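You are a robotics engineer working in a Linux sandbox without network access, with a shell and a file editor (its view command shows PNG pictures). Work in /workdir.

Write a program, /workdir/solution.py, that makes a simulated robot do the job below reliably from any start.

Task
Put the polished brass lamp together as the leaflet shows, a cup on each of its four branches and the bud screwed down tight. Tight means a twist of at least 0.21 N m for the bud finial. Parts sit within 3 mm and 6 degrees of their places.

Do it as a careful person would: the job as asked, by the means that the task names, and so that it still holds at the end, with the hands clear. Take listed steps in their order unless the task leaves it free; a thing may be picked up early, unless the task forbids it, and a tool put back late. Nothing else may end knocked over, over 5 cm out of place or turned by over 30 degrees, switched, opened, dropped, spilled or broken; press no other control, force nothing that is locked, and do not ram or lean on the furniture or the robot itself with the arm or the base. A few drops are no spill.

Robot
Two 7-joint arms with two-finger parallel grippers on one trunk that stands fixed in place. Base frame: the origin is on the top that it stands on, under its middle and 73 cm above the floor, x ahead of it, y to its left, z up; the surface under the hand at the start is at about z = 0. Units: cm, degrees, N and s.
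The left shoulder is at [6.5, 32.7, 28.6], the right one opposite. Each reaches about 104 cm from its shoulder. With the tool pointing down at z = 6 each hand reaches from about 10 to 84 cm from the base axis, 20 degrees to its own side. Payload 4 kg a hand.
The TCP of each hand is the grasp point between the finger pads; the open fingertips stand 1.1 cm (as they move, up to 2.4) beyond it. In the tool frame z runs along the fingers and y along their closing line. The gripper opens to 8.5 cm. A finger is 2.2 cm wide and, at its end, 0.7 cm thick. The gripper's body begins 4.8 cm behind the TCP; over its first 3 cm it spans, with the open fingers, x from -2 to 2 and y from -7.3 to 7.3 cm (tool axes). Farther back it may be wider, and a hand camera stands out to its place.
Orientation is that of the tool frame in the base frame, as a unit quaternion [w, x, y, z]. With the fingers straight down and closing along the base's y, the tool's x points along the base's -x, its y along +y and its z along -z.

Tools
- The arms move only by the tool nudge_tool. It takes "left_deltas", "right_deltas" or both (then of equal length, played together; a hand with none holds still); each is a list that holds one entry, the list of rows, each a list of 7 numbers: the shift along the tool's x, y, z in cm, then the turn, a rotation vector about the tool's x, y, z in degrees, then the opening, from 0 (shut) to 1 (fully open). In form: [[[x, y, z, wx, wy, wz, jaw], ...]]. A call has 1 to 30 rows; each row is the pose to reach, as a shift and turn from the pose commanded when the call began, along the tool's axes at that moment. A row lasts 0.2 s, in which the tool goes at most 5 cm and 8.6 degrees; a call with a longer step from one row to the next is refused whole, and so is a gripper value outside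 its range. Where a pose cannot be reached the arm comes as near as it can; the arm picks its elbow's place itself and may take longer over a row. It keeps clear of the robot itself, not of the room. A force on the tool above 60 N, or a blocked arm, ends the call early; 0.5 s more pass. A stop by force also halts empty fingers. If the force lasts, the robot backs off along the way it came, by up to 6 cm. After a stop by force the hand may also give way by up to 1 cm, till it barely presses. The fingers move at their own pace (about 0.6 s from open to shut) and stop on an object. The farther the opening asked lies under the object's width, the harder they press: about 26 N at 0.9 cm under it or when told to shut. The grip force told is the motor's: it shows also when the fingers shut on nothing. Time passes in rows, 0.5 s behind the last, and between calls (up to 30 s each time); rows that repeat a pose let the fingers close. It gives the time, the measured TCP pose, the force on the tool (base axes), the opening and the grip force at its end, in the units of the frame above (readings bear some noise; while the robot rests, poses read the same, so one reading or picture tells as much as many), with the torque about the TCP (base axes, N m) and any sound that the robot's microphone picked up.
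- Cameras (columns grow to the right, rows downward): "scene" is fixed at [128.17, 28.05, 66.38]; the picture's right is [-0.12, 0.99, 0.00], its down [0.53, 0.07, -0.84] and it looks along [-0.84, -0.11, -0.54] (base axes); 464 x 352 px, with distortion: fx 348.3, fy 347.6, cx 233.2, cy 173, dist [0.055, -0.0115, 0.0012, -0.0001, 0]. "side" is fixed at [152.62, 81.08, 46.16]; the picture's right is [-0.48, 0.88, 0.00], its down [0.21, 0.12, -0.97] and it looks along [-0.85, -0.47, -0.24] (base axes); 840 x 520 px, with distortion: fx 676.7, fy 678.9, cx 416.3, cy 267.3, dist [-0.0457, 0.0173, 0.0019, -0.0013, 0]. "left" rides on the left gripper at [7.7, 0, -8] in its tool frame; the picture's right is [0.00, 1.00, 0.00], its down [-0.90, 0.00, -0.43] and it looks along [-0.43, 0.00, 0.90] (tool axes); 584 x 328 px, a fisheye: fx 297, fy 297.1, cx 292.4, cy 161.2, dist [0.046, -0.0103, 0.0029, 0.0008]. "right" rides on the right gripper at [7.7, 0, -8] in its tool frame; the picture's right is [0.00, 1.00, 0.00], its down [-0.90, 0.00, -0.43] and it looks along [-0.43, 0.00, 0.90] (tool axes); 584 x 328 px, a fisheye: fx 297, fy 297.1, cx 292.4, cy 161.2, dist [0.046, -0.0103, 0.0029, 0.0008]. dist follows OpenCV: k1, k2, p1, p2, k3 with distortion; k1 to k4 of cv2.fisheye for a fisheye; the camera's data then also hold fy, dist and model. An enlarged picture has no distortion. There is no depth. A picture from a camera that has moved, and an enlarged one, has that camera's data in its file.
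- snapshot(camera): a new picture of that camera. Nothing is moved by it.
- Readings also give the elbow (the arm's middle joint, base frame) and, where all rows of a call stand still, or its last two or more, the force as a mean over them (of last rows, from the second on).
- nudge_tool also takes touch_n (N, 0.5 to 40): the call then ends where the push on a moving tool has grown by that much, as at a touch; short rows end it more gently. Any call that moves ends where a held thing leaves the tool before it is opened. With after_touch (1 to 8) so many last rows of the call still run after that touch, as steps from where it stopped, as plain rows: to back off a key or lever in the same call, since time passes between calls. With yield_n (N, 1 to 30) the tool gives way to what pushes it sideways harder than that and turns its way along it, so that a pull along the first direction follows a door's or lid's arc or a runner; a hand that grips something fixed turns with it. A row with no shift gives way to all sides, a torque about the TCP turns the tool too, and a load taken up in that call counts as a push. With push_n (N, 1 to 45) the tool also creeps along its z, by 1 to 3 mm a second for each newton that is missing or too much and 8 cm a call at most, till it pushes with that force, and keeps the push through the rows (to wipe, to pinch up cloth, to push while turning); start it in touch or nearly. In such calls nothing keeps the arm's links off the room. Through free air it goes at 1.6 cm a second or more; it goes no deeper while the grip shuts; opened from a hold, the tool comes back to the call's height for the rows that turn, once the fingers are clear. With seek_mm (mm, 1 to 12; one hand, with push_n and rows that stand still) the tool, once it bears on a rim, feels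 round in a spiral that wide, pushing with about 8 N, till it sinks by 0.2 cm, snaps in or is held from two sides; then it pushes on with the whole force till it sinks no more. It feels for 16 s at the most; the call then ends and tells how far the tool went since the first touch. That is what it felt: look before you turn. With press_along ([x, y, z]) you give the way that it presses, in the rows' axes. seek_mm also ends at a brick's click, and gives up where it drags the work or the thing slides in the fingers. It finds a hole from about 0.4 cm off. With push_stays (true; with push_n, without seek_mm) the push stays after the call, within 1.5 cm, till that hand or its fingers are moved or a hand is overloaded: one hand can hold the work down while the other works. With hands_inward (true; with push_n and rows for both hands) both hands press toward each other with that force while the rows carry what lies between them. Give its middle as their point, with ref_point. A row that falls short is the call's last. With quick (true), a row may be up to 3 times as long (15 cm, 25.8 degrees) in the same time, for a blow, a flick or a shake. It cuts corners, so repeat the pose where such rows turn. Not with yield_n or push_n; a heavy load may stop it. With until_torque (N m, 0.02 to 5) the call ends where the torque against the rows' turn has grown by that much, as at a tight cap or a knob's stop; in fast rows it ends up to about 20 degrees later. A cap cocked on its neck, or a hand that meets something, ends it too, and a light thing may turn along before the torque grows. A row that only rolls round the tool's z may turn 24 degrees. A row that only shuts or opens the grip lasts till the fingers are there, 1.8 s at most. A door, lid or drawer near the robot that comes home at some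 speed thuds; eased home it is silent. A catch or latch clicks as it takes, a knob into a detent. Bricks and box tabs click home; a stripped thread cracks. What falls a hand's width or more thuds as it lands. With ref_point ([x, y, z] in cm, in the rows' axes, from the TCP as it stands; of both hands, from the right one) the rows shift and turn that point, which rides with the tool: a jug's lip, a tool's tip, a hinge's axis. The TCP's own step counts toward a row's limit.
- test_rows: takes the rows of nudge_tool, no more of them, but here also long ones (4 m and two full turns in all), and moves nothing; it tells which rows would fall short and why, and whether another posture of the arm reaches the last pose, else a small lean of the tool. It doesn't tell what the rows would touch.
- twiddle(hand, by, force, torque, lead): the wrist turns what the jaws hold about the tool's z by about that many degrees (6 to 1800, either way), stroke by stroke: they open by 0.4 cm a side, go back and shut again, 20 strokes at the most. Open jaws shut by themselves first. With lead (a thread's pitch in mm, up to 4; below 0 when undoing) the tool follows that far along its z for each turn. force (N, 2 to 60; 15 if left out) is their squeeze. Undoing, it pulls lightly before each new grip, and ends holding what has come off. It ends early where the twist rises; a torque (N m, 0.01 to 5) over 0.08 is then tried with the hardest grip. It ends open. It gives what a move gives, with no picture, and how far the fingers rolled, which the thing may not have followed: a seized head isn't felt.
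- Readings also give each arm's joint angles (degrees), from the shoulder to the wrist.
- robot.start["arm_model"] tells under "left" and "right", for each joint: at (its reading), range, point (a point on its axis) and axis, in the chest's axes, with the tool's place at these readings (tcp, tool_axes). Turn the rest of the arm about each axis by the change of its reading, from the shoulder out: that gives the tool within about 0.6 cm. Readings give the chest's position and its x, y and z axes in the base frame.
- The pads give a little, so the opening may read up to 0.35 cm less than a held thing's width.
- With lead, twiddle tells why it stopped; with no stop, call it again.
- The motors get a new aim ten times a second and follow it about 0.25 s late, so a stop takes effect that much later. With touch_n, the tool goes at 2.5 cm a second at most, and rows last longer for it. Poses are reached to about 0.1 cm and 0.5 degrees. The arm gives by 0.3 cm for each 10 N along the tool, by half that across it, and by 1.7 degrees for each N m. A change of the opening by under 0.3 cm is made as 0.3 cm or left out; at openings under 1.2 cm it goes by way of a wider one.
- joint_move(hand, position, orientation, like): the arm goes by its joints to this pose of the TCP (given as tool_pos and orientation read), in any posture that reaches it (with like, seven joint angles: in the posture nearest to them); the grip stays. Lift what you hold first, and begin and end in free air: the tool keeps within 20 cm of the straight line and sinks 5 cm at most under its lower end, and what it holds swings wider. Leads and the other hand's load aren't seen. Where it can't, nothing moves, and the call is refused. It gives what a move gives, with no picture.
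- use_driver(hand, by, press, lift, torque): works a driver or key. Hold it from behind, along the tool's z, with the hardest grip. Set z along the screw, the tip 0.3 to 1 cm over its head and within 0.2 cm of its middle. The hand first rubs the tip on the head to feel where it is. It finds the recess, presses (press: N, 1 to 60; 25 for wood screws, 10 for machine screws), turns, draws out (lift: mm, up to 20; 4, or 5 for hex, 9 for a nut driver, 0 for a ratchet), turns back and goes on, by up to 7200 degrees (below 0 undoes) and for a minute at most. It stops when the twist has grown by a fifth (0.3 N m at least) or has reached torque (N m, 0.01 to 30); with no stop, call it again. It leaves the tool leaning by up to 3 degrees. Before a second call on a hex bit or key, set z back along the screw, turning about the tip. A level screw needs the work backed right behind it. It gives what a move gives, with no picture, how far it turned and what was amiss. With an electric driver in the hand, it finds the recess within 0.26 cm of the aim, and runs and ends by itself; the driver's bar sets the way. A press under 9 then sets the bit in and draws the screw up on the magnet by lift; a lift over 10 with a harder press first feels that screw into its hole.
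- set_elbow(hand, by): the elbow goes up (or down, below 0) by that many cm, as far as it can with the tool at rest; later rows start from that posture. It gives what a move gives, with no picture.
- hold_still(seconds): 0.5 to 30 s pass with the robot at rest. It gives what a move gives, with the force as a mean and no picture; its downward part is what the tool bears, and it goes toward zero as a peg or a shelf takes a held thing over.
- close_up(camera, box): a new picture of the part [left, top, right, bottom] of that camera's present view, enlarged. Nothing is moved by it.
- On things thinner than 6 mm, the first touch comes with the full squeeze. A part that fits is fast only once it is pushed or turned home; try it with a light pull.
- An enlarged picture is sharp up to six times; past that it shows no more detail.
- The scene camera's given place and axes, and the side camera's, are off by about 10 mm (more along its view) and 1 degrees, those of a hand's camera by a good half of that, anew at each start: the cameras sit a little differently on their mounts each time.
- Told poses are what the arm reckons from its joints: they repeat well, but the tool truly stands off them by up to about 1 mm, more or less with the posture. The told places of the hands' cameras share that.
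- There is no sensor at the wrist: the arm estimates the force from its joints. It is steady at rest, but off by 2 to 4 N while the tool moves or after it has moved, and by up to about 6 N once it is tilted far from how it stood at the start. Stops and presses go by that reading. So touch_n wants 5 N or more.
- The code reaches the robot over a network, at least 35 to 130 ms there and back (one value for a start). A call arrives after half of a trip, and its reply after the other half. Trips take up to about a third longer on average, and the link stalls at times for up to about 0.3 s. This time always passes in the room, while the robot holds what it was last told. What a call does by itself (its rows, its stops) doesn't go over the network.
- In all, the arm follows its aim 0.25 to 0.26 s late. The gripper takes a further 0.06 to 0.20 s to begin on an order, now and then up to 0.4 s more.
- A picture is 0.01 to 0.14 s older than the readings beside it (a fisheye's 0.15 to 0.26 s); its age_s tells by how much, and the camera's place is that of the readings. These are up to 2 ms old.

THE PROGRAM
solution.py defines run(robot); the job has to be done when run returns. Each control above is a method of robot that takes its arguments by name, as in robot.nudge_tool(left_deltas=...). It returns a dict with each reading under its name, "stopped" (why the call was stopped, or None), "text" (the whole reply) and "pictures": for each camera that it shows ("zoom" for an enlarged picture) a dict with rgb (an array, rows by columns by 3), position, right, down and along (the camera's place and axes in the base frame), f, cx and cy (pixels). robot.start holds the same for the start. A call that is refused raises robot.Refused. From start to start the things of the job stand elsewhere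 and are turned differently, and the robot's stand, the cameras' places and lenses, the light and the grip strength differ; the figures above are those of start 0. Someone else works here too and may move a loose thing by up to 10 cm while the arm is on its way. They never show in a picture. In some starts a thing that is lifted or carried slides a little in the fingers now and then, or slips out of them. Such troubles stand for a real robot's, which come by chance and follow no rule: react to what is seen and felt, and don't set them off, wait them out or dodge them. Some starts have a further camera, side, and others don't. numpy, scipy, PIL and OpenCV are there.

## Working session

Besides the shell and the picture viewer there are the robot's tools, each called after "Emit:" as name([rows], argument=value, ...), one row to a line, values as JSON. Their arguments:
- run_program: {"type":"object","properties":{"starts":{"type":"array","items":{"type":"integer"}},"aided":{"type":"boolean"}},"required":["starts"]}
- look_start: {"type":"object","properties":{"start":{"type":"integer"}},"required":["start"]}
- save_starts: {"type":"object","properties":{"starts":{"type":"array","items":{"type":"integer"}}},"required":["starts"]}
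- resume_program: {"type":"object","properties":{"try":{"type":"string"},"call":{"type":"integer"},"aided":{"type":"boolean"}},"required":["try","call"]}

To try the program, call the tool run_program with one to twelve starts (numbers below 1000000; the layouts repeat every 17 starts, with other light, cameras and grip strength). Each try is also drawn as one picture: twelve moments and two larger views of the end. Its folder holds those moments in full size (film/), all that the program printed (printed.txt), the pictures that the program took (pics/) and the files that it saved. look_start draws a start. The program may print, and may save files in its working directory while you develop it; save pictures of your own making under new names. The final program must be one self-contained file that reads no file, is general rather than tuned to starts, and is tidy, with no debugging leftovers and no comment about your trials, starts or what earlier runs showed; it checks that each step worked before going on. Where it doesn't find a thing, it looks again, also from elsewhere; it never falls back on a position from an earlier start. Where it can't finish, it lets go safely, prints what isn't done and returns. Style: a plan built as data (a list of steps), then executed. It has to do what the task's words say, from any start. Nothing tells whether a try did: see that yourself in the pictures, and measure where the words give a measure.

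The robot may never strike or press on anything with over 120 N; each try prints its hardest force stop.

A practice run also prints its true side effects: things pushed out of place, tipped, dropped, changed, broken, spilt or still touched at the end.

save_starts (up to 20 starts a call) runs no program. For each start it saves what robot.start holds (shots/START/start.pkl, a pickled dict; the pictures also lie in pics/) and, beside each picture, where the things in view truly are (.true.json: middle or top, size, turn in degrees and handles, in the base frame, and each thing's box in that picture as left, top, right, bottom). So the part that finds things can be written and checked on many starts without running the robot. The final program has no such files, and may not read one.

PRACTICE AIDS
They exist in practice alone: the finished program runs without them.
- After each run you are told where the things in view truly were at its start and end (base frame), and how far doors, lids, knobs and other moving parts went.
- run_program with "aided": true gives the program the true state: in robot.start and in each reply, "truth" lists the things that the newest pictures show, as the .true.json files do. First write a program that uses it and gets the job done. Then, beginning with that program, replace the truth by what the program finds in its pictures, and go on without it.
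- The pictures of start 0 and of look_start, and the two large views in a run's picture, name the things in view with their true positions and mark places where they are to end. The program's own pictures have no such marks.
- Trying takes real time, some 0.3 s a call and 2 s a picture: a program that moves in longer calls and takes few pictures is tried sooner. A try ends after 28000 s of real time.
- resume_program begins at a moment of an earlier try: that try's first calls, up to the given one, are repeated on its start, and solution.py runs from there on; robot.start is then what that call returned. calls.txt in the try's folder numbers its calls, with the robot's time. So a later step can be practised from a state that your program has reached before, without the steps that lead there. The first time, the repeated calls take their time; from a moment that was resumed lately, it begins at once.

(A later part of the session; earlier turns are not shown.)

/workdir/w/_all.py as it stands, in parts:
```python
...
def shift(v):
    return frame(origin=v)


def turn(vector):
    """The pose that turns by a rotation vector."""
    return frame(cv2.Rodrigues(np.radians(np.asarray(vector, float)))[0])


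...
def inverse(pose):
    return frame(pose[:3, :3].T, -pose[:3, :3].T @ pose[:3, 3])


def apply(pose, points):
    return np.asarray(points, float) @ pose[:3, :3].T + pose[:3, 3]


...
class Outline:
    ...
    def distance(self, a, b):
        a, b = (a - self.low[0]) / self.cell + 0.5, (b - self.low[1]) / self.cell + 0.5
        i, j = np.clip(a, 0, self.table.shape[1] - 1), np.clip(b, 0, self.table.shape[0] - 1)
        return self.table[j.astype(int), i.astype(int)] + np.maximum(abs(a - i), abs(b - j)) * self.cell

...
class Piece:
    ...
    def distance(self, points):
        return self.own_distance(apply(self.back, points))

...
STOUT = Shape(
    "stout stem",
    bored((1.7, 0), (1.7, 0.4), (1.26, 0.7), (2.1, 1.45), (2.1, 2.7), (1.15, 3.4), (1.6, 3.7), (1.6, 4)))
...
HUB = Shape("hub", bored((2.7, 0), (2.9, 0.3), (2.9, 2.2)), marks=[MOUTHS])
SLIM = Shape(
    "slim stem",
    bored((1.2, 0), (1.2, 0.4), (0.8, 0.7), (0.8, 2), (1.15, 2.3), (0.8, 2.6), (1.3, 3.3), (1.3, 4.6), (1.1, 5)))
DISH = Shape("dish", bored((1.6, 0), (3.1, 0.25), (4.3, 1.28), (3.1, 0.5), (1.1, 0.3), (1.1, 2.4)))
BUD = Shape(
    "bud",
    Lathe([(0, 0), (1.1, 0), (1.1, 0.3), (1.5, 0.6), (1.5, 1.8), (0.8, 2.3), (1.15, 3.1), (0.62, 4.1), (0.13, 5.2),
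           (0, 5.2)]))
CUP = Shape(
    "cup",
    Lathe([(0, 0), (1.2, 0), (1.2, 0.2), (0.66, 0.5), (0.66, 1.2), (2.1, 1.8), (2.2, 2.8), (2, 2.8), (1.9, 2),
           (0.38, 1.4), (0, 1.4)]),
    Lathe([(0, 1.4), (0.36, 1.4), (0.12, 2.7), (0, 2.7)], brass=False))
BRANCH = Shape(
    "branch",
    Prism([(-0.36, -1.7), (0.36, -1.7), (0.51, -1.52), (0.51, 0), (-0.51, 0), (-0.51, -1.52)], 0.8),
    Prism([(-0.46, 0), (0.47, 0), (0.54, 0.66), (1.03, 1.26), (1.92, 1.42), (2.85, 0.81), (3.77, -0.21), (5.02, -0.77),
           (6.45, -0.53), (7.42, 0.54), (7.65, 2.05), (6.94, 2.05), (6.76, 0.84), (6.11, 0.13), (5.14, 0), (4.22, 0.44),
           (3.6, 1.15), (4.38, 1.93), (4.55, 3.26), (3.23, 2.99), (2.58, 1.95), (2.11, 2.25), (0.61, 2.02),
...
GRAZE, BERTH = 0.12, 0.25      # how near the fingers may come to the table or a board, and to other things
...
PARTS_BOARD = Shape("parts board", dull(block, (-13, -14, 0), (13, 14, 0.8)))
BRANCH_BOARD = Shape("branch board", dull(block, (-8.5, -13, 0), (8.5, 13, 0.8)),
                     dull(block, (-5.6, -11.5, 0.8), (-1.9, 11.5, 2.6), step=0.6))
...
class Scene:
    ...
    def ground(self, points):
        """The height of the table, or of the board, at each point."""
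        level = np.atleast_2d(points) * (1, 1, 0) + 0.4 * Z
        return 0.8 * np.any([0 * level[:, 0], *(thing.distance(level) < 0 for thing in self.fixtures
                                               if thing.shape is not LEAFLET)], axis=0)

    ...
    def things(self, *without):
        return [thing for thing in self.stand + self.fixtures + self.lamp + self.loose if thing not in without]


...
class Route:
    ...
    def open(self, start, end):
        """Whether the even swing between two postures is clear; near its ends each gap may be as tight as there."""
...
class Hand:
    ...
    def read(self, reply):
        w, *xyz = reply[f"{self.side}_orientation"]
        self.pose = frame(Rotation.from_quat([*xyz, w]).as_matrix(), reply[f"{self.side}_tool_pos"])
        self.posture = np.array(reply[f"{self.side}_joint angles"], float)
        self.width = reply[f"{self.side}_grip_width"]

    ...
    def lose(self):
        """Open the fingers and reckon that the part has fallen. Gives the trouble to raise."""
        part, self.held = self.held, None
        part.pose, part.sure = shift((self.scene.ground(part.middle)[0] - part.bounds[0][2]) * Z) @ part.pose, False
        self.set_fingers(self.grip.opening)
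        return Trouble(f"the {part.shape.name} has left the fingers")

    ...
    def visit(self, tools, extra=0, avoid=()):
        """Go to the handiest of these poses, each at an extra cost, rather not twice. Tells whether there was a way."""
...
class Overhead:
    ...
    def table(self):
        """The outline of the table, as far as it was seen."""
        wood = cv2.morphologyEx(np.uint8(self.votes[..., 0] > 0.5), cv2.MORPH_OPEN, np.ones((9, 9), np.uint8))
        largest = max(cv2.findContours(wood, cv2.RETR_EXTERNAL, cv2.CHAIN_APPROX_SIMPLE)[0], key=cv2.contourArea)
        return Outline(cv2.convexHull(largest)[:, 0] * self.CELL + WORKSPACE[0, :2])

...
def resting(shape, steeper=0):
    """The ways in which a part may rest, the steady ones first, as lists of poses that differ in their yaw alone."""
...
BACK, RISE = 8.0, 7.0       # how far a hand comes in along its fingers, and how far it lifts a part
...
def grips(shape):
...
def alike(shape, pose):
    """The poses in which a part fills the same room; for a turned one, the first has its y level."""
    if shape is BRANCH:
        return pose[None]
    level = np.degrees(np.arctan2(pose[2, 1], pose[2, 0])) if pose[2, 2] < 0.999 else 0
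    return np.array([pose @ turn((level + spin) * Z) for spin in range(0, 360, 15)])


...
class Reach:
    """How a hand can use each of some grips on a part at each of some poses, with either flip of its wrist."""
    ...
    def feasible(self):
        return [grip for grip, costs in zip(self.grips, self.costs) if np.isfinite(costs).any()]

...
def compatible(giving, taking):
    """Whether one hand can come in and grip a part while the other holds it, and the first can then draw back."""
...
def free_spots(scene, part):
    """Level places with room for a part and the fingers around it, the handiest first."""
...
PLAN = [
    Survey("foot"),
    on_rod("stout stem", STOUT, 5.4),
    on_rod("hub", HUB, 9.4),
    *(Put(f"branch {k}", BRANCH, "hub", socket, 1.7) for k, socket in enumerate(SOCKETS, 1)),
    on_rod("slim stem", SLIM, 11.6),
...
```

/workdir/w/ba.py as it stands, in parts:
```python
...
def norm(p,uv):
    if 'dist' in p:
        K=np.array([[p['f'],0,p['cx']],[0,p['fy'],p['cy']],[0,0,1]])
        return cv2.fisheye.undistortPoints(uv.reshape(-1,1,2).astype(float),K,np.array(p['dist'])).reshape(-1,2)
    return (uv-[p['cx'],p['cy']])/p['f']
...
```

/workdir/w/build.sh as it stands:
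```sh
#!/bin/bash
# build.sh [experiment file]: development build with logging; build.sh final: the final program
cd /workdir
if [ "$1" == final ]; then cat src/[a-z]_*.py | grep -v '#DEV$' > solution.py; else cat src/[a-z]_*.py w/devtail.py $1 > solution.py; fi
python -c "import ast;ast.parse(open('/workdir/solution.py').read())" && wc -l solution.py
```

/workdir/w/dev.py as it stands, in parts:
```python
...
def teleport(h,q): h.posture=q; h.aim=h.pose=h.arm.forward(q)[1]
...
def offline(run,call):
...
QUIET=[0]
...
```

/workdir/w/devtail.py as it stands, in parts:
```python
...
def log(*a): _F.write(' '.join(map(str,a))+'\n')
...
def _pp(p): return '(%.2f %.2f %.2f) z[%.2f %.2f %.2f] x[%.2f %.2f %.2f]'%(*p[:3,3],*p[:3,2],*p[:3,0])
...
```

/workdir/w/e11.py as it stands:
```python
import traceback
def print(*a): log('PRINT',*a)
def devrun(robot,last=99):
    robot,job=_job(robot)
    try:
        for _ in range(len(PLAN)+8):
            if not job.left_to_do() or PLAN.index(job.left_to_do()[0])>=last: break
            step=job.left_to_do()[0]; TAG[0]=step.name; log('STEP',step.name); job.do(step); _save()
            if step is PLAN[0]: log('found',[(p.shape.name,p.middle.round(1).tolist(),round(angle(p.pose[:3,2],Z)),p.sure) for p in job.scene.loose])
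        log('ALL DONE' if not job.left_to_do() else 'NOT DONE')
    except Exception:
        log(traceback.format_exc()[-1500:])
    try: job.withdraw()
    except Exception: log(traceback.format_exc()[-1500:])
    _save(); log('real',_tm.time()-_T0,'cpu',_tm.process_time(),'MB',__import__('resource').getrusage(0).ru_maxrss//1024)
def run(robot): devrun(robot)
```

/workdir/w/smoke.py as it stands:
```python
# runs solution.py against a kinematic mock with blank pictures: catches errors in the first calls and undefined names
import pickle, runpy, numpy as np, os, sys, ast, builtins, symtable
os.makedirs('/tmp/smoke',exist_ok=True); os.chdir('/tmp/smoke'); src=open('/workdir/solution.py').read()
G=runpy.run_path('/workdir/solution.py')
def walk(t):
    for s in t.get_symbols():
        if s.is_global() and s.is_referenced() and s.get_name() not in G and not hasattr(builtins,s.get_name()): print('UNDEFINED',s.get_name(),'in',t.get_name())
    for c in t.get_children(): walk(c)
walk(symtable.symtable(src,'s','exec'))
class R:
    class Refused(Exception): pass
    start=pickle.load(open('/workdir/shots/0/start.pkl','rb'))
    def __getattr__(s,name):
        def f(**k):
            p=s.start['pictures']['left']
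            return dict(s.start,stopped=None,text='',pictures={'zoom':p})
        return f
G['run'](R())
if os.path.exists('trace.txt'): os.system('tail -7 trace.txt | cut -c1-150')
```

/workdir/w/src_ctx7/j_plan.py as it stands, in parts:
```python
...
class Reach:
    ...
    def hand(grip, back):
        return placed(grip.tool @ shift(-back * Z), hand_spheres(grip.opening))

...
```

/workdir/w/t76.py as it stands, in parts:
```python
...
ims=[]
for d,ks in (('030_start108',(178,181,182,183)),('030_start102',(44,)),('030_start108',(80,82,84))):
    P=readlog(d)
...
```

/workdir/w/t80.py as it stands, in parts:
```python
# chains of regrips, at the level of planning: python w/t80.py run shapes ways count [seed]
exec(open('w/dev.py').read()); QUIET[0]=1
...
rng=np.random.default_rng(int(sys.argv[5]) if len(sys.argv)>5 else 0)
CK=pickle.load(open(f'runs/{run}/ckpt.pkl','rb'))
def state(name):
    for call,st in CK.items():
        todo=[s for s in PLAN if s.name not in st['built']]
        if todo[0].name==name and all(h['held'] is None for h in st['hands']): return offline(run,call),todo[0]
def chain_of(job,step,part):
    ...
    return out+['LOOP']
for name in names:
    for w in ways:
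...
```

```bash
cd /workdir; cat > w/t82.py <<'EOF'
# bulk chains: python w/t82.py seed seconds
_a=open('w/t80.py').read(); import sys
seed,secs=int(sys.argv[1]),float(sys.argv[2]); sys.argv=['', '030_start102','x','0','0',str(seed)]
exec(_a[:_a.index('for name in names:')])
RUNS=[os.path.basename(d) for d in sorted(glob.glob('runs/030_*'))]; T0=time.time()
def choose(hands,parts,seat,failed,_c=choose):
    sc=hands[0].scene
    for berth in (BERTH,-.15):
        for t in [sc.fixtures[0],*sc.loose]: t.berth=berth
        if o:=_c(hands,parts,seat,failed): return o
while time.time()-T0<secs:
    run=rng.choice(RUNS); CK=pickle.load(open(f'runs/{run}/ckpt.pkl','rb'))
    name=rng.choice([s.name for s in PLAN if isinstance(s,Put)]); grips.cache_clear(); compatible.cache_clear()
    job,step=state(name); sc=job.scene; part=[p for p in sc.loose if p.shape is step.shape][0]; R=resting(step.shape)
    w=rng.integers(5 if step.shape is BRANCH else 2 if step.shape in(DISH,BUD) else 3); foot=sc.lamp[0].pose[:3,3]
    for _ in range(500):
        spot=(foot+rng.uniform()*(part.middle-foot)*(rng.uniform()<.6)+rng.normal(size=3)*8)*(1,1,0); spot[2]=sc.ground(spot)[0]
        pose=shift(spot)@turn(rng.uniform(0,360)*Z)@R[w][0]; skin=apply(pose,step.shape.skin)
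        gap=min(t.distance(skin).min() for t in sc.things(part) if t.shape is not PARTS_BOARD and not (t.shape is BRANCH_BOARD and spot[2]))
        if sc.table.distance(*spot[:2,None])<-3 and np.ptp(sc.ground(skin))==0 and gap>0 and sc.fixtures[2].distance(skin+.1*Z).min()>0: break
    part.pose=pose; t=time.time(); near=min((t.distance(skin).min().round(1),t.shape.name) for t in sc.things(part) if t.shape is not PARTS_BOARD)
    print(run[9:],name,'way',w,spot.round(),'foot %.1f'%np.linalg.norm(spot-foot),'near %.1f %s'%near,chain_of(job,step,part),'%.0fs'%(time.time()-t),flush=True)
EOF
(OMP_NUM_THREADS=1 timeout 570 python w/t82.py 1 520 > w/o1.txt 2>&1 &
OMP_NUM_THREADS=1 timeout 570 python w/t82.py 2 520 > w/o2.txt 2>&1; wait); cat w/o1.txt w/o2.txt | wc -l; cat w/o1.txt w/o2.txt | sed "s/'//g" | grep -v "SEATED\|PASSED"; cat w/o1.txt w/o2.txt | sed "s/'//g" | grep "way[012], .*way[012]" | grep "SEATED\|PASSED"
```

```text
168
700003 cup 3 way 0 [9. 2. 0.] foot 10.0 near 1.6 foot [NO GRIP] 2s
108 branch 1 way 4 [9. 5. 0.] foot 11.1 near 2.0 foot [NO GRIP] 1s
126 branch 2 way 4 [ 6. -5.  0.] foot 11.6 near 1.3 post [l w4.8 l68 c26, NO PLACE] 3s
700003 cup 4 way 1 [9. 2. 0.] foot 10.4 near 1.6 post [NO GRIP] 2s
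103 slim stem way 2 [17.  6.  0.] foot 8.7 near 0.6 foot [NO GRIP] 1s
700003 cup 3 way 2 [10.  5.  0.] foot 9.3 near 0.4 foot [NO GRIP] 2s
105 branch 2 way 2 [31. 22.  0.] foot 7.3 near 0.0 foot [NO GRIP] 1s
103 stout stem way 2 [32. -6.  0.] foot 11.2 near 2.5 foot [r w4.2 l135 c26, way1, r w4.2 l90 c4, way1, l w4.2 l75 c5, SEATED] 3s
```

```bash
cd /workdir; cat w/e11.py > w/e15.py; cat >> w/e15.py <<'EOF'
# drop test: once for some steps the part is let go above the table
_take=take; _DROPPED=set(); _R=[None]
def take(stance,part):
    _take(stance,part); hand=stance.hand; sc=hand.scene
    if _R[0] is None: _R[0]=np.random.default_rng(int(abs(sc.lamp[0].pose[0,3])*1000))
    rng=_R[0]
    if TAG[0] in _DROPPED: return
    _DROPPED.add(TAG[0])
    if rng.uniform()>{CUP:.55,BRANCH:.15,DISH:.4}.get(part.shape,.5): return
    spots=[s for s in free_spots(sc,part) if sc.table.distance(*s[:2,None])<-14]
    if not spots: return
    spot=spots[rng.integers(len(spots))]
    head=part.shape in(CUP,HUB,STOUT,SLIM) and rng.uniform()<.7
    for height in (4,6,8,10,13,16) if head else (10,14):
        R=[turn(rng.uniform(0,360)*Z)@turn((rng.uniform(150,180) if head else rng.uniform(0,40) if part.shape is DISH else rng.uniform(0,120))*Y)@turn(rng.uniform(0,360)*Z) for _ in range(300)]
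        tools=np.array([shift(spot+height*Z)@r@shift(-part.shape.middle)@inverse(hand.hold) for r in R])
        if hand.visit(tools): break
    else: return
    log('DROP',part.shape.name,_pp(part.pose)); raise hand.lose()
EOF
w/build.sh w/e15.py; OMP_NUM_THREADS=1 timeout 400 python w/smoke.py | tail -8
```

```text
2491 solution.py
   #1941 0s/93 joint l q [119, -41, 76, 96, 40, 94, 136] dq 169  -> [42.44, 33.97, 32.34] F [0.0, 0.0, 0.0] w 8.53 
   #1942 0s/93 joint r q [21, 27, -22, 82, 10, 73, 137] dq 87  -> [45.58, -5.81, 26.07] F [0.0, 0.0, 0.0] w 8.53 
real 92.82801938056946 cpu 99.886212937 MB 282
UNDEFINED k in top
UNDEFINED socket in top
UNDEFINED side in top
UNDEFINED segment in top
UNDEFINED s in top
```

Emit:
run_program(starts=[204,205,206,207,208,209,210,211])

```text
start 204: the program ran to its end; ended at 1523 s after 726 calls; force stops 0; side effects: none; picture: runs/032_start204/film.png
truly, at the start (base frame, cm): lamp foot middle [32.4, 10.4, 10.1], turned -60.0 degrees; stout lamp stem middle [40.2, 36.6, 2.8], turned -137.0 degrees; branch hub middle [46.6, 26.8, 1.9], turned 115.0 degrees; slim lamp stem middle [54.7, 24.0, 3.3], turned 35.0 degrees; crown dish middle [51.6, 43.2, 2.0], turned 41.0 degrees; lamp branch middle [4.6, -12.8, 2.7], turned -136.0 degrees; lamp branch middle [17.9, -22.5, 1.2], turned -157.0 degrees; lamp branch middle [18.4, -12.0, 2.7], turned -77.0 degrees; lamp branch middle [25.7, -7.9, 1.3], turned 125.0 degrees; wick cup middle [53.3, 31.4, 2.2], turned 41.0 degrees; wick cup middle [59.3, 36.6, 2.2], turned 41.0 degrees; wick cup middle [61.8, 20.1, 1.4], turned -133.0 degrees; wick cup middle [67.1, 32.7, 2.2], turned 55.0 degrees; bud finial middle [48.8, 35.5, 2.0], turned 77.0 degrees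; brass lamp leaflet middle [36.9, 57.4, 13.3], turned 47.0 degrees; lamp parts board middle [52.0, 32.1, 0.4], turned 41.0 degrees
truly, at the end (base frame, cm): lamp foot middle [32.3, 10.3, 10.1], turned -60.0 degrees; stout lamp stem middle [32.2, 10.3, 7.4], turned 67.0 degrees; branch hub middle [32.3, 10.3, 10.5], turned 60.0 degrees; slim lamp stem middle [32.2, 10.3, 14.1], turned 5.0 degrees; crown dish middle [32.3, 10.2, 17.8], turned -67.0 degrees; lamp branch middle [35.2, 15.3, 12.3], turned 60.0 degrees; lamp branch middle [27.3, 13.2, 12.3], turned 150.0 degrees; lamp branch middle [37.3, 7.4, 12.3], turned -30.0 degrees; lamp branch middle [29.4, 5.2, 12.3], turned -120.0 degrees; wick cup middle [40.4, 5.6, 15.2], turned -4.0 degrees; wick cup middle [37.0, 18.3, 15.2], turned 40.0 degrees; wick cup middle [27.6, 2.2, 15.2], turned -179.0 degrees; wick cup middle [24.2, 14.9, 15.2], turned -36.0 degrees; bud finial middle [32.3, 10.3, 21.6], turned 10.0 degrees; brass lamp leaflet middle [36.9, 57.4, 13.3], turned 47.0 degrees

start 205: the program ran to its end; ended at 1824 s after 888 calls; force stops 0; side effects: none; picture: runs/032_start205/film.png
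truly, at the start (base frame, cm): lamp foot middle [25.2, 3.5, 10.1], turned -175.0 degrees; stout lamp stem middle [40.3, -18.4, 2.8], turned -92.0 degrees; branch hub middle [28.8, -17.3, 1.9], turned -76.0 degrees; slim lamp stem middle [36.1, -26.0, 3.3], turned 31.0 degrees; crown dish middle [38.8, -34.3, 2.0], turned -92.0 degrees; lamp branch middle [15.1, 42.1, 1.1], turned -16.0 degrees; lamp branch middle [33.4, 41.4, 1.2], turned 162.0 degrees; lamp branch middle [16.9, 16.0, 1.2], turned 39.0 degrees; lamp branch middle [32.6, 17.9, 2.7], turned -94.0 degrees; wick cup middle [29.2, -25.4, 2.2], turned -54.0 degrees; wick cup middle [28.8, -35.5, 2.2], turned -92.0 degrees; wick cup middle [14.1, -28.9, 1.7], turned -90.0 degrees; wick cup middle [20.8, -35.3, 2.2], turned -92.0 degrees; bud finial middle [42.6, -27.5, 2.0], turned -88.0 degrees; brass lamp leaflet middle [57.6, -21.9, 13.3], turned -93.0 degrees; lamp parts board middle [30.5, -27.1, 0.4], turned -92.0 degrees
truly, at the end (base frame, cm): lamp foot middle [25.2, 3.5, 10.1], turned -175.0 degrees; stout lamp stem middle [25.3, 3.5, 7.4], turned -53.0 degrees; branch hub middle [25.2, 3.5, 10.5], turned -119.0 degrees; slim lamp stem middle [25.3, 3.5, 14.1], turned -8.0 degrees; crown dish middle [25.2, 3.5, 17.8], turned -82.0 degrees; lamp branch middle [22.4, -1.6, 12.3], turned -119.0 degrees; lamp branch middle [20.1, 6.3, 12.3], turned 151.0 degrees; lamp branch middle [28.0, 8.6, 12.3], turned 61.0 degrees; lamp branch middle [30.3, 0.7, 12.3], turned -29.0 degrees; wick cup middle [33.4, -1.1, 15.2], turned -70.0 degrees; wick cup middle [17.0, 8.0, 15.2], turned -149.0 degrees; wick cup middle [20.7, -4.6, 15.2], turned -132.0 degrees; wick cup middle [29.8, 11.6, 15.2],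 turned -59.0 degrees; bud finial middle [25.2, 3.5, 21.6], turned 25.0 degrees

start 206: the program ran to its end; ended at 1711 s after 809 calls; force stops 0; side effects: none; picture: runs/032_start206/film.png
truly, at the start (base frame, cm): lamp foot middle [34.8, 15.2, 10.1], turned -175.0 degrees; stout lamp stem middle [45.3, 39.6, 2.8], turned -85.0 degrees; branch hub middle [47.6, 26.9, 1.9], turned -98.0 degrees; slim lamp stem middle [69.6, 23.5, 1.2], turned -137.0 degrees; crown dish middle [52.1, 47.6, 2.0], turned -76.0 degrees; lamp branch middle [13.8, -23.6, 1.5], turned -161.0 degrees; lamp branch middle [44.8, -1.8, 0.7], turned -136.0 degrees; lamp branch middle [11.3, -3.2, 1.1], turned 86.0 degrees; lamp branch middle [16.9, -17.1, 1.5], turned 77.0 degrees; wick cup middle [54.6, 33.1, 2.2], turned 165.0 degrees; wick cup middle [59.8, 37.1, 2.2], turned 45.0 degrees; wick cup middle [58.1, 15.2, 1.7], turned 103.0 degrees; wick cup middle [63.4, 31.5, 2.2], turned -76.0 degrees; bud finial middle [59.6, 26.4, 2.0], turned -42.0 degrees; brass lamp leaflet middle [36.6, 57.0, 13.3], turned 46.0 degrees; lamp parts board middle [52.7, 32.2, 0.4], turned 45.0 degrees
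truly, at the end (base frame, cm): lamp foot middle [34.8, 15.2, 10.1], turned -175.0 degrees; stout lamp stem middle [34.8, 15.3, 7.4], turned -115.0 degrees; branch hub middle [34.8, 15.3, 10.5], turned -105.0 degrees; slim lamp stem middle [34.8, 15.2, 14.1], turned -143.0 degrees; crown dish middle [34.8, 15.2, 17.8], turned -113.0 degrees; lamp branch middle [40.4, 13.8, 12.3], turned -15.0 degrees; lamp branch middle [29.2, 16.7, 12.3], turned 165.0 degrees; lamp branch middle [33.4, 9.7, 12.3], turned -105.0 degrees; lamp branch middle [36.3, 20.9, 12.3], turned 75.0 degrees; wick cup middle [37.3, 24.3, 15.2], turned 177.0 degrees; wick cup middle [25.8, 17.6, 15.2], turned 47.0 degrees; wick cup middle [32.5, 6.2, 15.2], turned 162.0 degrees; wick cup middle [43.8, 12.9, 15.2], turned -89.0 degrees; bud finial middle [34.8, 15.2, 21.6], turned 177.0 degrees; brass lamp leaflet middle [36.6, 57.0, 13.3], turned 46.0 degrees

start 207: the program ran to its end; ended at 1723 s after 835 calls; force stops 0; side effects: none; picture: runs/032_start207/film.png
truly, at the start (base frame, cm): lamp foot middle [31.8, 14.2, 10.1], turned -89.0 degrees; stout lamp stem middle [38.2, 37.3, 2.8], turned -111.0 degrees; branch hub middle [43.1, 28.5, 1.9], turned 50.0 degrees; slim lamp stem middle [57.0, 17.8, 3.3], turned 82.0 degrees; crown dish middle [53.6, 45.5, 2.0], turned 138.0 degrees; lamp branch middle [9.8, -20.5, 2.1], turned -143.0 degrees; lamp branch middle [17.0, -22.5, 1.2], turned 7.0 degrees; lamp branch middle [14.1, 4.0, 0.7], turned -38.0 degrees; lamp branch middle [30.2, -10.3, 1.2], turned 25.0 degrees; wick cup middle [54.1, 31.5, 2.2], turned 45.0 degrees; wick cup middle [61.4, 38.7, 2.2], turned -108.0 degrees; wick cup middle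 [58.7, 25.2, 2.2], turned -172.0 degrees; wick cup middle [65.4, 31.5, 2.2], turned 45.0 degrees; bud finial middle [46.3, 35.7, 3.4], turned 45.0 degrees; lamp parts board middle [52.7, 32.2, 0.4], turned 45.0 degrees; brass lamp leaflet middle [33.5, 55.7, 13.3], turned 46.0 degrees
truly, at the end (base frame, cm): lamp foot middle [31.9, 14.2, 10.1], turned -89.0 degrees; stout lamp stem middle [31.9, 14.2, 7.4], turned 128.0 degrees; branch hub middle [31.8, 14.1, 10.5], turned 76.0 degrees; slim lamp stem middle [31.9, 14.2, 14.1], turned 52.0 degrees; crown dish middle [31.9, 14.2, 17.8], turned 108.0 degrees; lamp branch middle [26.2, 15.6, 12.3], turned 166.0 degrees; lamp branch middle [30.4, 8.5, 12.3], turned -104.0 degrees; lamp branch middle [37.4, 12.7, 12.3], turned -14.0 degrees; lamp branch middle [33.3, 19.7, 12.3], turned 76.0 degrees; wick cup middle [34.1, 23.2, 15.2], turned 61.0 degrees; wick cup middle [40.9, 11.8, 15.2], turned -153.0 degrees; wick cup middle [22.8, 16.5, 15.2], turned 107.0 degrees; wick cup middle [29.5, 5.1, 15.2], turned 34.0 degrees; bud finial middle [31.9, 14.2, 21.6], turned -35.0 degrees; brass lamp leaflet middle [33.6, 55.5, 13.3], turned 45.0 degrees

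start 208: the program ran to its end; ended at 1919 s after 966 calls; force stops 0; side effects: none; picture: runs/032_start208/film.png
truly, at the start (base frame, cm): lamp foot middle [28.2, -18.8, 10.1], turned 161.0 degrees; stout lamp stem middle [43.1, -35.8, 2.8], turned 163.0 degrees; branch hub middle [29.8, -34.3, 1.9], turned -43.0 degrees; slim lamp stem middle [16.7, -36.2, 3.3], turned -175.0 degrees; crown dish middle [39.0, -52.0, 2.0], turned -90.0 degrees; lamp branch middle [21.8, 7.9, 1.5], turned -62.0 degrees; lamp branch middle [30.8, 3.8, 2.5], turned 82.0 degrees; lamp branch middle [22.1, 19.9, 1.2], turned -133.0 degrees; lamp branch middle [45.5, -14.7, 0.7], turned -179.0 degrees; wick cup middle [29.0, -45.5, 2.2], turned -90.0 degrees; wick cup middle [29.0, -53.5, 2.2], turned -90.0 degrees; wick cup middle [21.0, -45.5, 2.2], turned -90.0 degrees; wick cup middle [20.1, -52.5, 2.2], turned -170.0 degrees; bud finial middle [22.2, -38.0, 2.0], turned -104.0 degrees; branch board middle [26.9, 13.1, 1.3], turned 149.0 degrees; brass lamp leaflet middle [59.0, -41.7, 13.3], turned -95.0 degrees
truly, at the end (base frame, cm): lamp foot middle [28.2, -18.8, 10.1], turned 161.0 degrees; stout lamp stem middle [28.2, -18.8, 7.4], turned 135.0 degrees; branch hub middle [28.3, -18.8, 10.5], turned -76.0 degrees; slim lamp stem middle [28.2, -18.8, 14.1], turned -160.0 degrees; crown dish middle [28.2, -18.8, 17.8], turned -36.0 degrees; lamp branch middle [26.9, -13.2, 12.3], turned 104.0 degrees; lamp branch middle [33.9, -17.4, 12.3], turned 14.0 degrees; lamp branch middle [29.6, -24.4, 12.3], turned -76.0 degrees; lamp branch middle [22.6, -20.2, 12.3], turned -166.0 degrees; wick cup middle [30.4, -27.8, 15.2], turned -141.0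 degrees; wick cup middle [37.4, -16.6, 15.2], turned -91.0 degrees; wick cup middle [19.2, -21.0, 15.2], turned -173.0 degrees; wick cup middle [26.1, -9.7, 15.2], turned -172.0 degrees; bud finial middle [28.2, -18.8, 21.6], turned 118.0 degrees

start 209: the program ran to its end; ended at 1336 s after 724 calls; force stops 0; side effects: none; picture: runs/032_start209/film.png
truly, at the start (base frame, cm): lamp foot middle [20.9, -5.6, 10.1], turned 163.0 degrees; stout lamp stem middle [38.9, -24.4, 2.8], turned -134.0 degrees; branch hub middle [31.0, -26.0, 1.9], turned -90.0 degrees; slim lamp stem middle [12.6, -25.2, 1.2], turned -85.0 degrees; crown dish middle [40.4, -46.0, 2.0], turned 114.0 degrees; lamp branch middle [20.8, 29.0, 2.7], turned 144.0 degrees; lamp branch middle [34.5, 36.9, 1.1], turned -110.0 degrees; lamp branch middle [11.9, 13.4, 0.9], turned -41.0 degrees; lamp branch middle [22.4, 14.3, 3.3], turned 177.0 degrees; wick cup middle [29.0, -35.5, 2.2], turned -90.0 degrees; wick cup middle [26.7, -46.5, 2.2], turned 87.0 degrees; wick cup middle [19.8, -33.3, 2.2], turned -29.0 degrees; wick cup middle [18.0, -45.3, 2.2], turned -176.0 degrees; bud finial middle [48.7, -36.9, 1.2], turned 16.0 degrees; brass lamp leaflet middle [59.9, -36.4, 13.3], turned -90.0 degrees; lamp parts board middle [30.5, -35.0, 0.4], turned -90.0 degrees
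truly, at the end (base frame, cm): lamp foot middle [14.2, -12.9, 10.1], turned 173.0 degrees; stout lamp stem middle [14.2, -12.9, 7.4], turned -37.0 degrees; branch hub middle [14.2, -12.9, 10.5], turned -90.0 degrees; slim lamp stem middle [12.6, -25.2, 1.2], turned -85.0 degrees; crown dish middle [40.4, -46.0, 2.0], turned 114.0 degrees; lamp branch middle [14.2, -18.7, 12.3], turned -90.0 degrees; lamp branch middle [14.3, -7.1, 12.3], turned 90.0 degrees; lamp branch middle [20.0, -12.9, 12.3], turned 0.0 degrees; lamp branch middle [8.5, -12.9, 12.3], turned 180.0 degrees; wick cup middle [29.0, -35.5, 2.2], turned -90.0 degrees; wick cup middle [26.7, -46.5, 2.2], turned 87.0 degrees; wick cup middle [19.8, -33.3, 2.2], turned -29.0 degrees; wick cup middle [18.0, -45.3, 2.2], turned -176.0 degrees; bud finial middle [48.7, -36.9, 1.2], turned 16.0 degrees

start 210: the program ran to its end; ended at 1644 s after 785 calls; force stops 0; side effects: none; picture: runs/032_start210/film.png
truly, at the start (base frame, cm): lamp foot middle [19.8, 4.9, 10.1], turned 175.0 degrees; stout lamp stem middle [41.7, -19.1, 2.8], turned 6.0 degrees; branch hub middle [28.5, -16.9, 1.9], turned -28.0 degrees; slim lamp stem middle [17.6, -17.4, 3.3], turned 158.0 degrees; crown dish middle [37.2, -36.3, 2.0], turned -84.0 degrees; lamp branch middle [33.9, 37.3, 2.1], turned -60.0 degrees; lamp branch middle [21.9, 35.0, 1.5], turned 176.0 degrees; lamp branch middle [18.5, 23.8, 1.5], turned 144.0 degrees; lamp branch middle [26.8, 45.2, 1.1], turned 150.0 degrees; wick cup middle [28.3, -26.9, 2.2], turned -88.0 degrees; wick cup middle [28.5, -34.9, 2.2], turned -88.0 degrees; wick cup middle [20.3, -27.2, 2.2], turned -88.0 degrees; wick cup middle [20.6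, -35.2, 2.2], turned -88.0 degrees; bud finial middle [36.8, -24.2, 3.4], turned -88.0 degrees; brass lamp leaflet middle [57.2, -24.9, 13.3], turned -88.0 degrees; lamp parts board middle [29.8, -26.4, 0.4], turned -88.0 degrees
truly, at the end (base frame, cm): lamp foot middle [19.8, 4.9, 10.1], turned 175.0 degrees; stout lamp stem middle [19.9, 4.9, 7.4], turned 98.0 degrees; branch hub middle [19.9, 4.9, 10.5], turned -30.0 degrees; slim lamp stem middle [19.8, 4.9, 14.1], turned 158.0 degrees; crown dish middle [19.8, 4.9, 17.8], turned -85.0 degrees; lamp branch middle [22.8, 9.9, 12.3], turned 60.0 degrees; lamp branch middle [17.0, -0.1, 12.3], turned -120.0 degrees; lamp branch middle [14.9, 7.8, 12.3], turned 150.0 degrees; lamp branch middle [24.9, 2.0, 12.3], turned -30.0 degrees; wick cup middle [11.8, 9.6, 15.2], turned -149.0 degrees; wick cup middle [28.0, 0.1, 15.2], turned 102.0 degrees; wick cup middle [24.6, 13.0, 15.2], turned -79.0 degrees; wick cup middle [15.2, -3.2, 15.2], turned -73.0 degrees; bud finial middle [19.8, 4.9, 21.6], turned -66.0 degrees

start 211: the program ran to its end; ended at 1640 s after 816 calls; force stops 0; side effects: none; picture: runs/032_start211/film.png
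truly, at the start (base frame, cm): lamp foot middle [17.1, -1.1, 10.1], turned 90.0 degrees; stout lamp stem middle [16.2, -14.5, 2.4], turned -122.0 degrees; branch hub middle [32.4, -16.3, 1.9], turned -98.0 degrees; slim lamp stem middle [23.0, -14.9, 3.3], turned -98.0 degrees; crown dish middle [41.0, -35.7, 2.0], turned 93.0 degrees; lamp branch middle [16.0, 35.2, 1.5], turned 94.0 degrees; lamp branch middle [17.6, 19.2, 1.5], turned -105.0 degrees; lamp branch middle [32.8, 17.8, 2.1], turned -63.0 degrees; lamp branch middle [20.0, 51.0, 0.7], turned -55.0 degrees; wick cup middle [31.2, -27.2, 2.2], turned 16.0 degrees; wick cup middle [27.8, -33.3, 2.2], turned -98.0 degrees; wick cup middle [18.1, -23.7, 2.2], turned -33.0 degrees; wick cup middle [16.7, -34.4, 2.2], turned -46.0 degrees; bud finial middle [42.0, -23.6, 2.0], turned 155.0 degrees; brass lamp leaflet middle [59.3, -26.0, 13.3], turned -85.0 degrees
truly, at the end (base frame, cm): lamp foot middle [17.1, -1.1, 10.1], turned 90.0 degrees; stout lamp stem middle [17.1, -1.1, 7.4], turned -108.0 degrees; branch hub middle [17.1, -1.1, 10.5], turned -135.0 degrees; slim lamp stem middle [17.1, -1.1, 14.1], turned -97.0 degrees; crown dish middle [17.1, -1.2, 17.8], turned -111.0 degrees; lamp branch middle [12.9, -5.2, 12.3], turned -135.0 degrees; lamp branch middle [13.0, 3.0, 12.3], turned 135.0 degrees; lamp branch middle [21.1, 3.0, 12.3], turned 45.0 degrees; lamp branch middle [21.1, -5.3, 12.3], turned -45.0 degrees; wick cup middle [23.7, 5.4, 15.2], turned 31.0 degrees; wick cup middle [10.4, -7.7, 15.2], turned -97.0 degrees; wick cup middle [23.6, -7.7, 15.2], turned 161.0 degrees; wick cup middle [10.5, 5.5, 15.2], turned -91.0 degrees; bud finial middle [17.1, -1.1, 21.6], turned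 -72.0 degrees
```

```bash
cd /workdir; for d in runs/032_*; do echo == $d; grep -a "DROP\|TROUBLE\|Traceback\|DONE\|Error" $d/trace.txt | cut -c1-110 | uniq -c; done
```

```text
== runs/032_start204
      1 DROP stout stem (51.72 3.61 17.73) z[-0.38 -0.32 -0.87] x[0.17 -0.95 0.28]
      1 TROUBLE the stout stem has left the fingers
      1 TROUBLE the left arm has no way to its grip
      1 DROP bud (51.61 4.01 10.18) z[0.92 -0.39 -0.09] x[-0.19 -0.22 -0.96]
      1 TROUBLE the bud has left the fingers
      1 ALL DONE
== runs/032_start205
      1 TROUBLE the branch has left the fingers
      1 DROP branch (51.95 18.81 9.50) z[-0.17 -0.05 0.98] x[-0.20 -0.97 -0.09]
      2 TROUBLE the branch has left the fingers
      1 DROP branch (47.78 17.21 9.19) z[-0.25 -0.88 -0.41] x[0.88 -0.38 0.28]
      1 TROUBLE the branch has left the fingers
      1 DROP bud (49.16 14.20 10.84) z[-0.46 -0.83 -0.31] x[-0.39 0.50 -0.77]
      1 TROUBLE the bud has left the fingers
      1 TROUBLE the cup has shifted
      1 TROUBLE the cup is not where it was
      1 ALL DONE
== runs/032_start206
      1 TROUBLE the branch has shifted
      1 DROP dish (53.74 2.74 8.77) z[0.22 0.20 0.95] x[0.57 -0.82 0.05]
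      1 TROUBLE the dish has left the fingers
      1 DROP bud (45.46 -5.56 10.43) z[0.97 -0.16 -0.20] x[-0.16 0.21 -0.97]
      1 TROUBLE the bud has left the fingers
      1 ALL DONE
== runs/032_start207
      1 DROP stout stem (44.50 -0.73 17.74) z[0.24 0.39 -0.89] x[-0.43 0.86 0.26]
      1 TROUBLE the stout stem has left the fingers
      1 DROP branch (50.12 2.45 12.32) z[-0.42 -0.63 0.65] x[-0.45 -0.48 -0.75]
      1 TROUBLE the branch has left the fingers
      1 DROP branch (46.59 3.63 9.64) z[-0.82 -0.55 -0.14] x[0.54 -0.83 0.10]
      1 TROUBLE the branch has left the fingers
      1 TROUBLE the slim stem is not where it was
      1 DROP bud (47.48 -3.46 7.47) z[0.20 0.19 0.96] x[0.81 -0.59 -0.05]
      1 TROUBLE the bud has left the fingers
      1 ALL DONE
== runs/032_start208
      1 TROUBLE the stout stem has left the fingers
      1 DROP branch (57.51 10.19 10.12) z[0.26 0.96 -0.06] x[-0.97 0.26 -0.02]
      1 TROUBLE the branch has left the fingers
      1 TROUBLE the right arm has no way home
      1 DROP dish (50.67 9.31 8.83) z[0.23 -0.26 0.94] x[-0.83 -0.55 0.05]
      1 TROUBLE the dish has left the fingers
      1 DROP cup (54.58 0.58 8.78) z[-0.39 -0.39 0.83] x[0.36 0.77 0.53]
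      1 TROUBLE the cup has left the fingers
      1 TROUBLE the cup has shifted
      1 TROUBLE the cup has left the fingers
      1 DROP cup (50.26 8.37 9.07) z[0.55 0.50 0.67] x[0.40 0.55 -0.74]
      2 TROUBLE the cup has left the fingers
      1 ALL DONE
== runs/032_start209
      1 DROP stout stem (44.98 19.01 14.75) z[0.00 -0.46 -0.89] x[0.77 -0.56 0.29]
      1 TROUBLE the stout stem has left the fingers
      1 TROUBLE no branch was seen
      1 DROP branch (48.62 12.68 11.17) z[-0.99 -0.00 -0.17] x[0.05 -0.96 -0.27]
      1 TROUBLE the branch has left the fingers
     20 TROUBLE no slim stem can be gripped
      1 Traceback (most recent call last):
== runs/032_start210
      1 DROP stout stem (36.21 -2.10 8.24) z[-0.11 -0.46 0.88] x[0.99 -0.05 0.09]
      1 TROUBLE the stout stem has left the fingers
      1 TROUBLE the branch has left the fingers
      1 DROP cup (39.18 7.02 9.06) z[-0.14 -0.72 0.68] x[0.98 -0.02 0.18]
      1 TROUBLE the cup has left the fingers
      1 TROUBLE the cup is not where it was
      1 ALL DONE
== runs/032_start211
      1 DROP dish (48.42 18.35 8.93) z[-0.28 -0.32 0.91] x[0.08 0.93 0.35]
      1 TROUBLE the dish has left the fingers
      1 DROP cup (36.03 -2.86 8.59) z[-0.03 -0.10 0.99] x[0.92 0.38 0.06]
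      1 TROUBLE the cup has left the fingers
      1 DROP cup (53.82 8.63 5.33) z[0.17 0.24 -0.96] x[-0.95 -0.21 -0.22]
      1 TROUBLE the cup has left the fingers
      1 TROUBLE the cup has shifted
      1 ALL DONE
```

View /workdir/runs/032_start209/film.png

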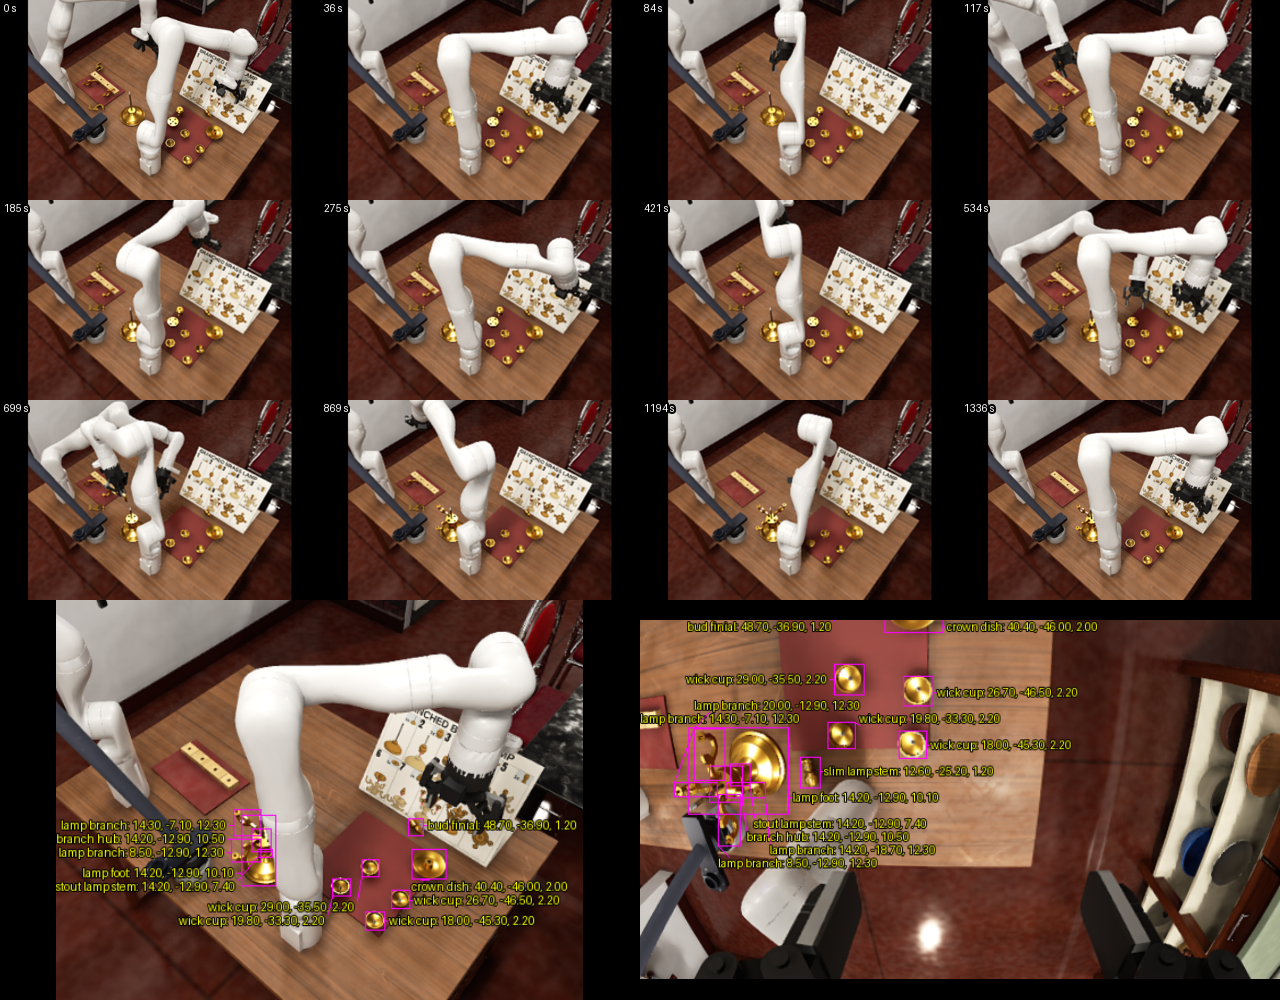

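```bash
cd /workdir; grep -a "calibrated\|fixture\|^found\|STEP\|lamp support\|locate foot\|CHECKPOINT" runs/032_start209/trace.txt | cut -c1-200 | head -50; cat runs/031_start209/printed.txt; cat > w/t83.py <<'EOF'
exec(open('w/dev.py').read()); QUIET[0]=1
run='032_start209'; CK=pickle.load(open(f'runs/{run}/ckpt.pkl','rb')); seen=set()
for call,st in CK.items():
    if len(st['built']) in seen or any(h['held'] is not None for h in st['hands']): continue
    seen.add(len(st['built'])); job=offline(run,call); sc=job.scene
    for h in job.hands: teleport(h,h.home)
    part=[p for p in sc.loose if p.shape is SLIM][0]; t=time.time()
    print(call,len(st['built']),sc.lamp[0].pose[:2,3].round(1),_pp(part.pose),[len(Reach(h,alike(SLIM,part.pose),grips(SLIM),RISE,part).feasible()) for h in job.hands],'%.1f'%(time.time()-t))
EOF
OMP_NUM_THREADS=1 python w/t83.py
```

```text
STEP foot
      fixture foot [0.18]
      fixture leaflet [0.34 0.16]
      fixture parts board [0.34 0.33 0.27]
      fixture branch board [0.18 0.18 0.13 0.12]
      calibrated 12 12 12 [-0.52 -0.06  0.51 -0.05 -0.66  0.31 -0.53 -0.42 -0.05  0.63 -0.2  -0.11 20.9  -5.6 ]
      fixture foot [0.53]
      fixture leaflet [0.33]
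      fixture parts board [0.41 0.41 0.26]
      fixture branch board [0.43 0.43 0.23 0.23]
found [('hub', [31.0, -26.0, 1.9], 0, np.True_), ('slim stem', [12.6, -25.1, 1.3], 88, np.False_), ('branch', [11.8, 13.4, 0.9], 95, np.False_), ('cup', [19.8, -33.3, 2.2], 0, np.True_), ('cup', [29.1
STEP stout stem
CHECKPOINT 66
      fixture foot [0.51]
      fixture leaflet [0.33]
      fixture parts board [0.38 0.38]
      fixture branch board [0.44 0.44 0.25 0.24]
CHECKPOINT 192
      lamp support 0.54 (14.17 -12.80 -0.03) z[0.00 -0.00 1.00] x[1.00 -0.00 -0.00]
CHECKPOINT 252
      locate foot [ 0.04 -0.02  0.   -0.01 -0.06  0.03] support 0.59 brass 0.82 [ 14.21 -12.82  -0.03] v 49
      locate foot [ 0.01 -0.    0.   -0.03 -0.07 -0.  ] support 0.59 brass 0.82 [ 14.22 -12.82  -0.03] v 49
      locate foot [ 0.01  0.01  0.01 -0.   -0.03  0.  ] support 0.58 brass 0.00 [ 14.22 -12.81  -0.01] v 51
      locate foot [-0.03  0.07  0.06  0.14 -0.05 -0.  ] support 0.56 brass 0.25 [ 14.19 -12.75   0.04] v 53
      locate foot [ 0.    0.    0.    0.01 -0.    0.  ] support 0.57 brass 0.28 [ 14.22 -12.82  -0.02] v 53
      locate foot [ 0.   -0.   -0.   -0.01 -0.    0.  ] support 0.58 brass 0.00 [ 14.22 -12.82  -0.02] v 51
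      locate foot [-0.    0.    0.01 -0.   -0.01 -0.  ] support 0.56 brass 0.28 [ 14.22 -12.81  -0.01] v 53
      locate foot [-0.02  0.05  0.05  0.08 -0.01 -0.  ] support 0.57 brass 0.73 [ 14.19 -12.76   0.03] v 54
      locate foot [-0.02  0.05  0.06  0.1  -0.05 -0.  ] support 0.58 brass 0.85 [ 14.2  -12.76   0.03] v 55
STEP hub
CHECKPOINT 277
CHECKPOINT 293
      locate foot [-0.04  0.07  0.    0.03 -0.01  0.35] support 0.50 brass 0.80 [ 14.17 -12.75  -0.02] v 60
      locate foot [ 0.01  0.01  0.01  0.06 -0.01  0.  ] support 0.51 brass 0.80 [ 14.18 -12.74  -0.01] v 60
      locate foot [ 0.09 -0.08  0.16 -0.15  0.01  0.  ] support 0.52 brass 0.00 [ 14.27 -12.82   0.15] v 62
      locate foot [ 0.01  0.16 -0.03  0.37 -0.11  0.  ] support 0.53 brass 0.51 [ 14.19 -12.58  -0.04] v 64
      locate foot [-0.    0.02  0.    0.04 -0.    0.  ] support 0.57 brass 0.30 [ 14.18 -12.73  -0.01] v 64
      locate foot [ 0.01 -0.    0.01  0.01  0.02 -0.  ] support 0.53 brass 0.00 [ 14.19 -12.73   0.01] v 62
      locate foot [-0.    0.01 -0.01 -0.07  0.02 -0.  ] support 0.62 brass 0.32 [ 14.18 -12.72  -0.02] v 64
      locate foot [-0.01  0.13 -0.    0.14  0.04 -0.  ] support 0.54 brass 0.82 [ 14.17 -12.6   -0.01] v 65
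      locate foot [-0.    0.14  0.    0.14  0.03 -0.  ] support 0.55 brass 0.86 [ 14.17 -12.59  -0.  ] v 66
STEP branch 1
CHECKPOINT 317
CHECKPOINT 330
CHECKPOINT 350
      locate foot [ 0.06 -0.09  0.    0.    0.    0.04] support 0.56 brass 0.78 [ 14.24 -12.81  -0.  ] v 75
      locate foot [ 0.01 -0.01  0.02  0.05  0.16  0.  ] support 0.54 brass 0.76 [ 14.26 -12.83   0.02] v 77
      locate foot [ 0.06  0.02  0.01 -0.08  0.03  0.02] support 0.46 brass 0.63 [ 14.3  -12.79   0.01] v 79
STEP branch 2
CHECKPOINT 377
The lamp is put together.
66 1 [20.9 -5.6] (15.06 -24.89 1.18) z[-0.99 -0.10 0.04] x[-0.04 -0.00 -1.00] [79, 34] 0.8Traceback (most recent call last):
  File "/workdir/w/t83.py", line 7, in <module>
    part=[p for p in sc.loose if p.shape is SLIM][0]; t=time.time()
         ~~~~~~~~~~~~~~~~~~~~~~~~~~~~~~~~~~~~~~~~^^^
IndexError: list index out of range
```

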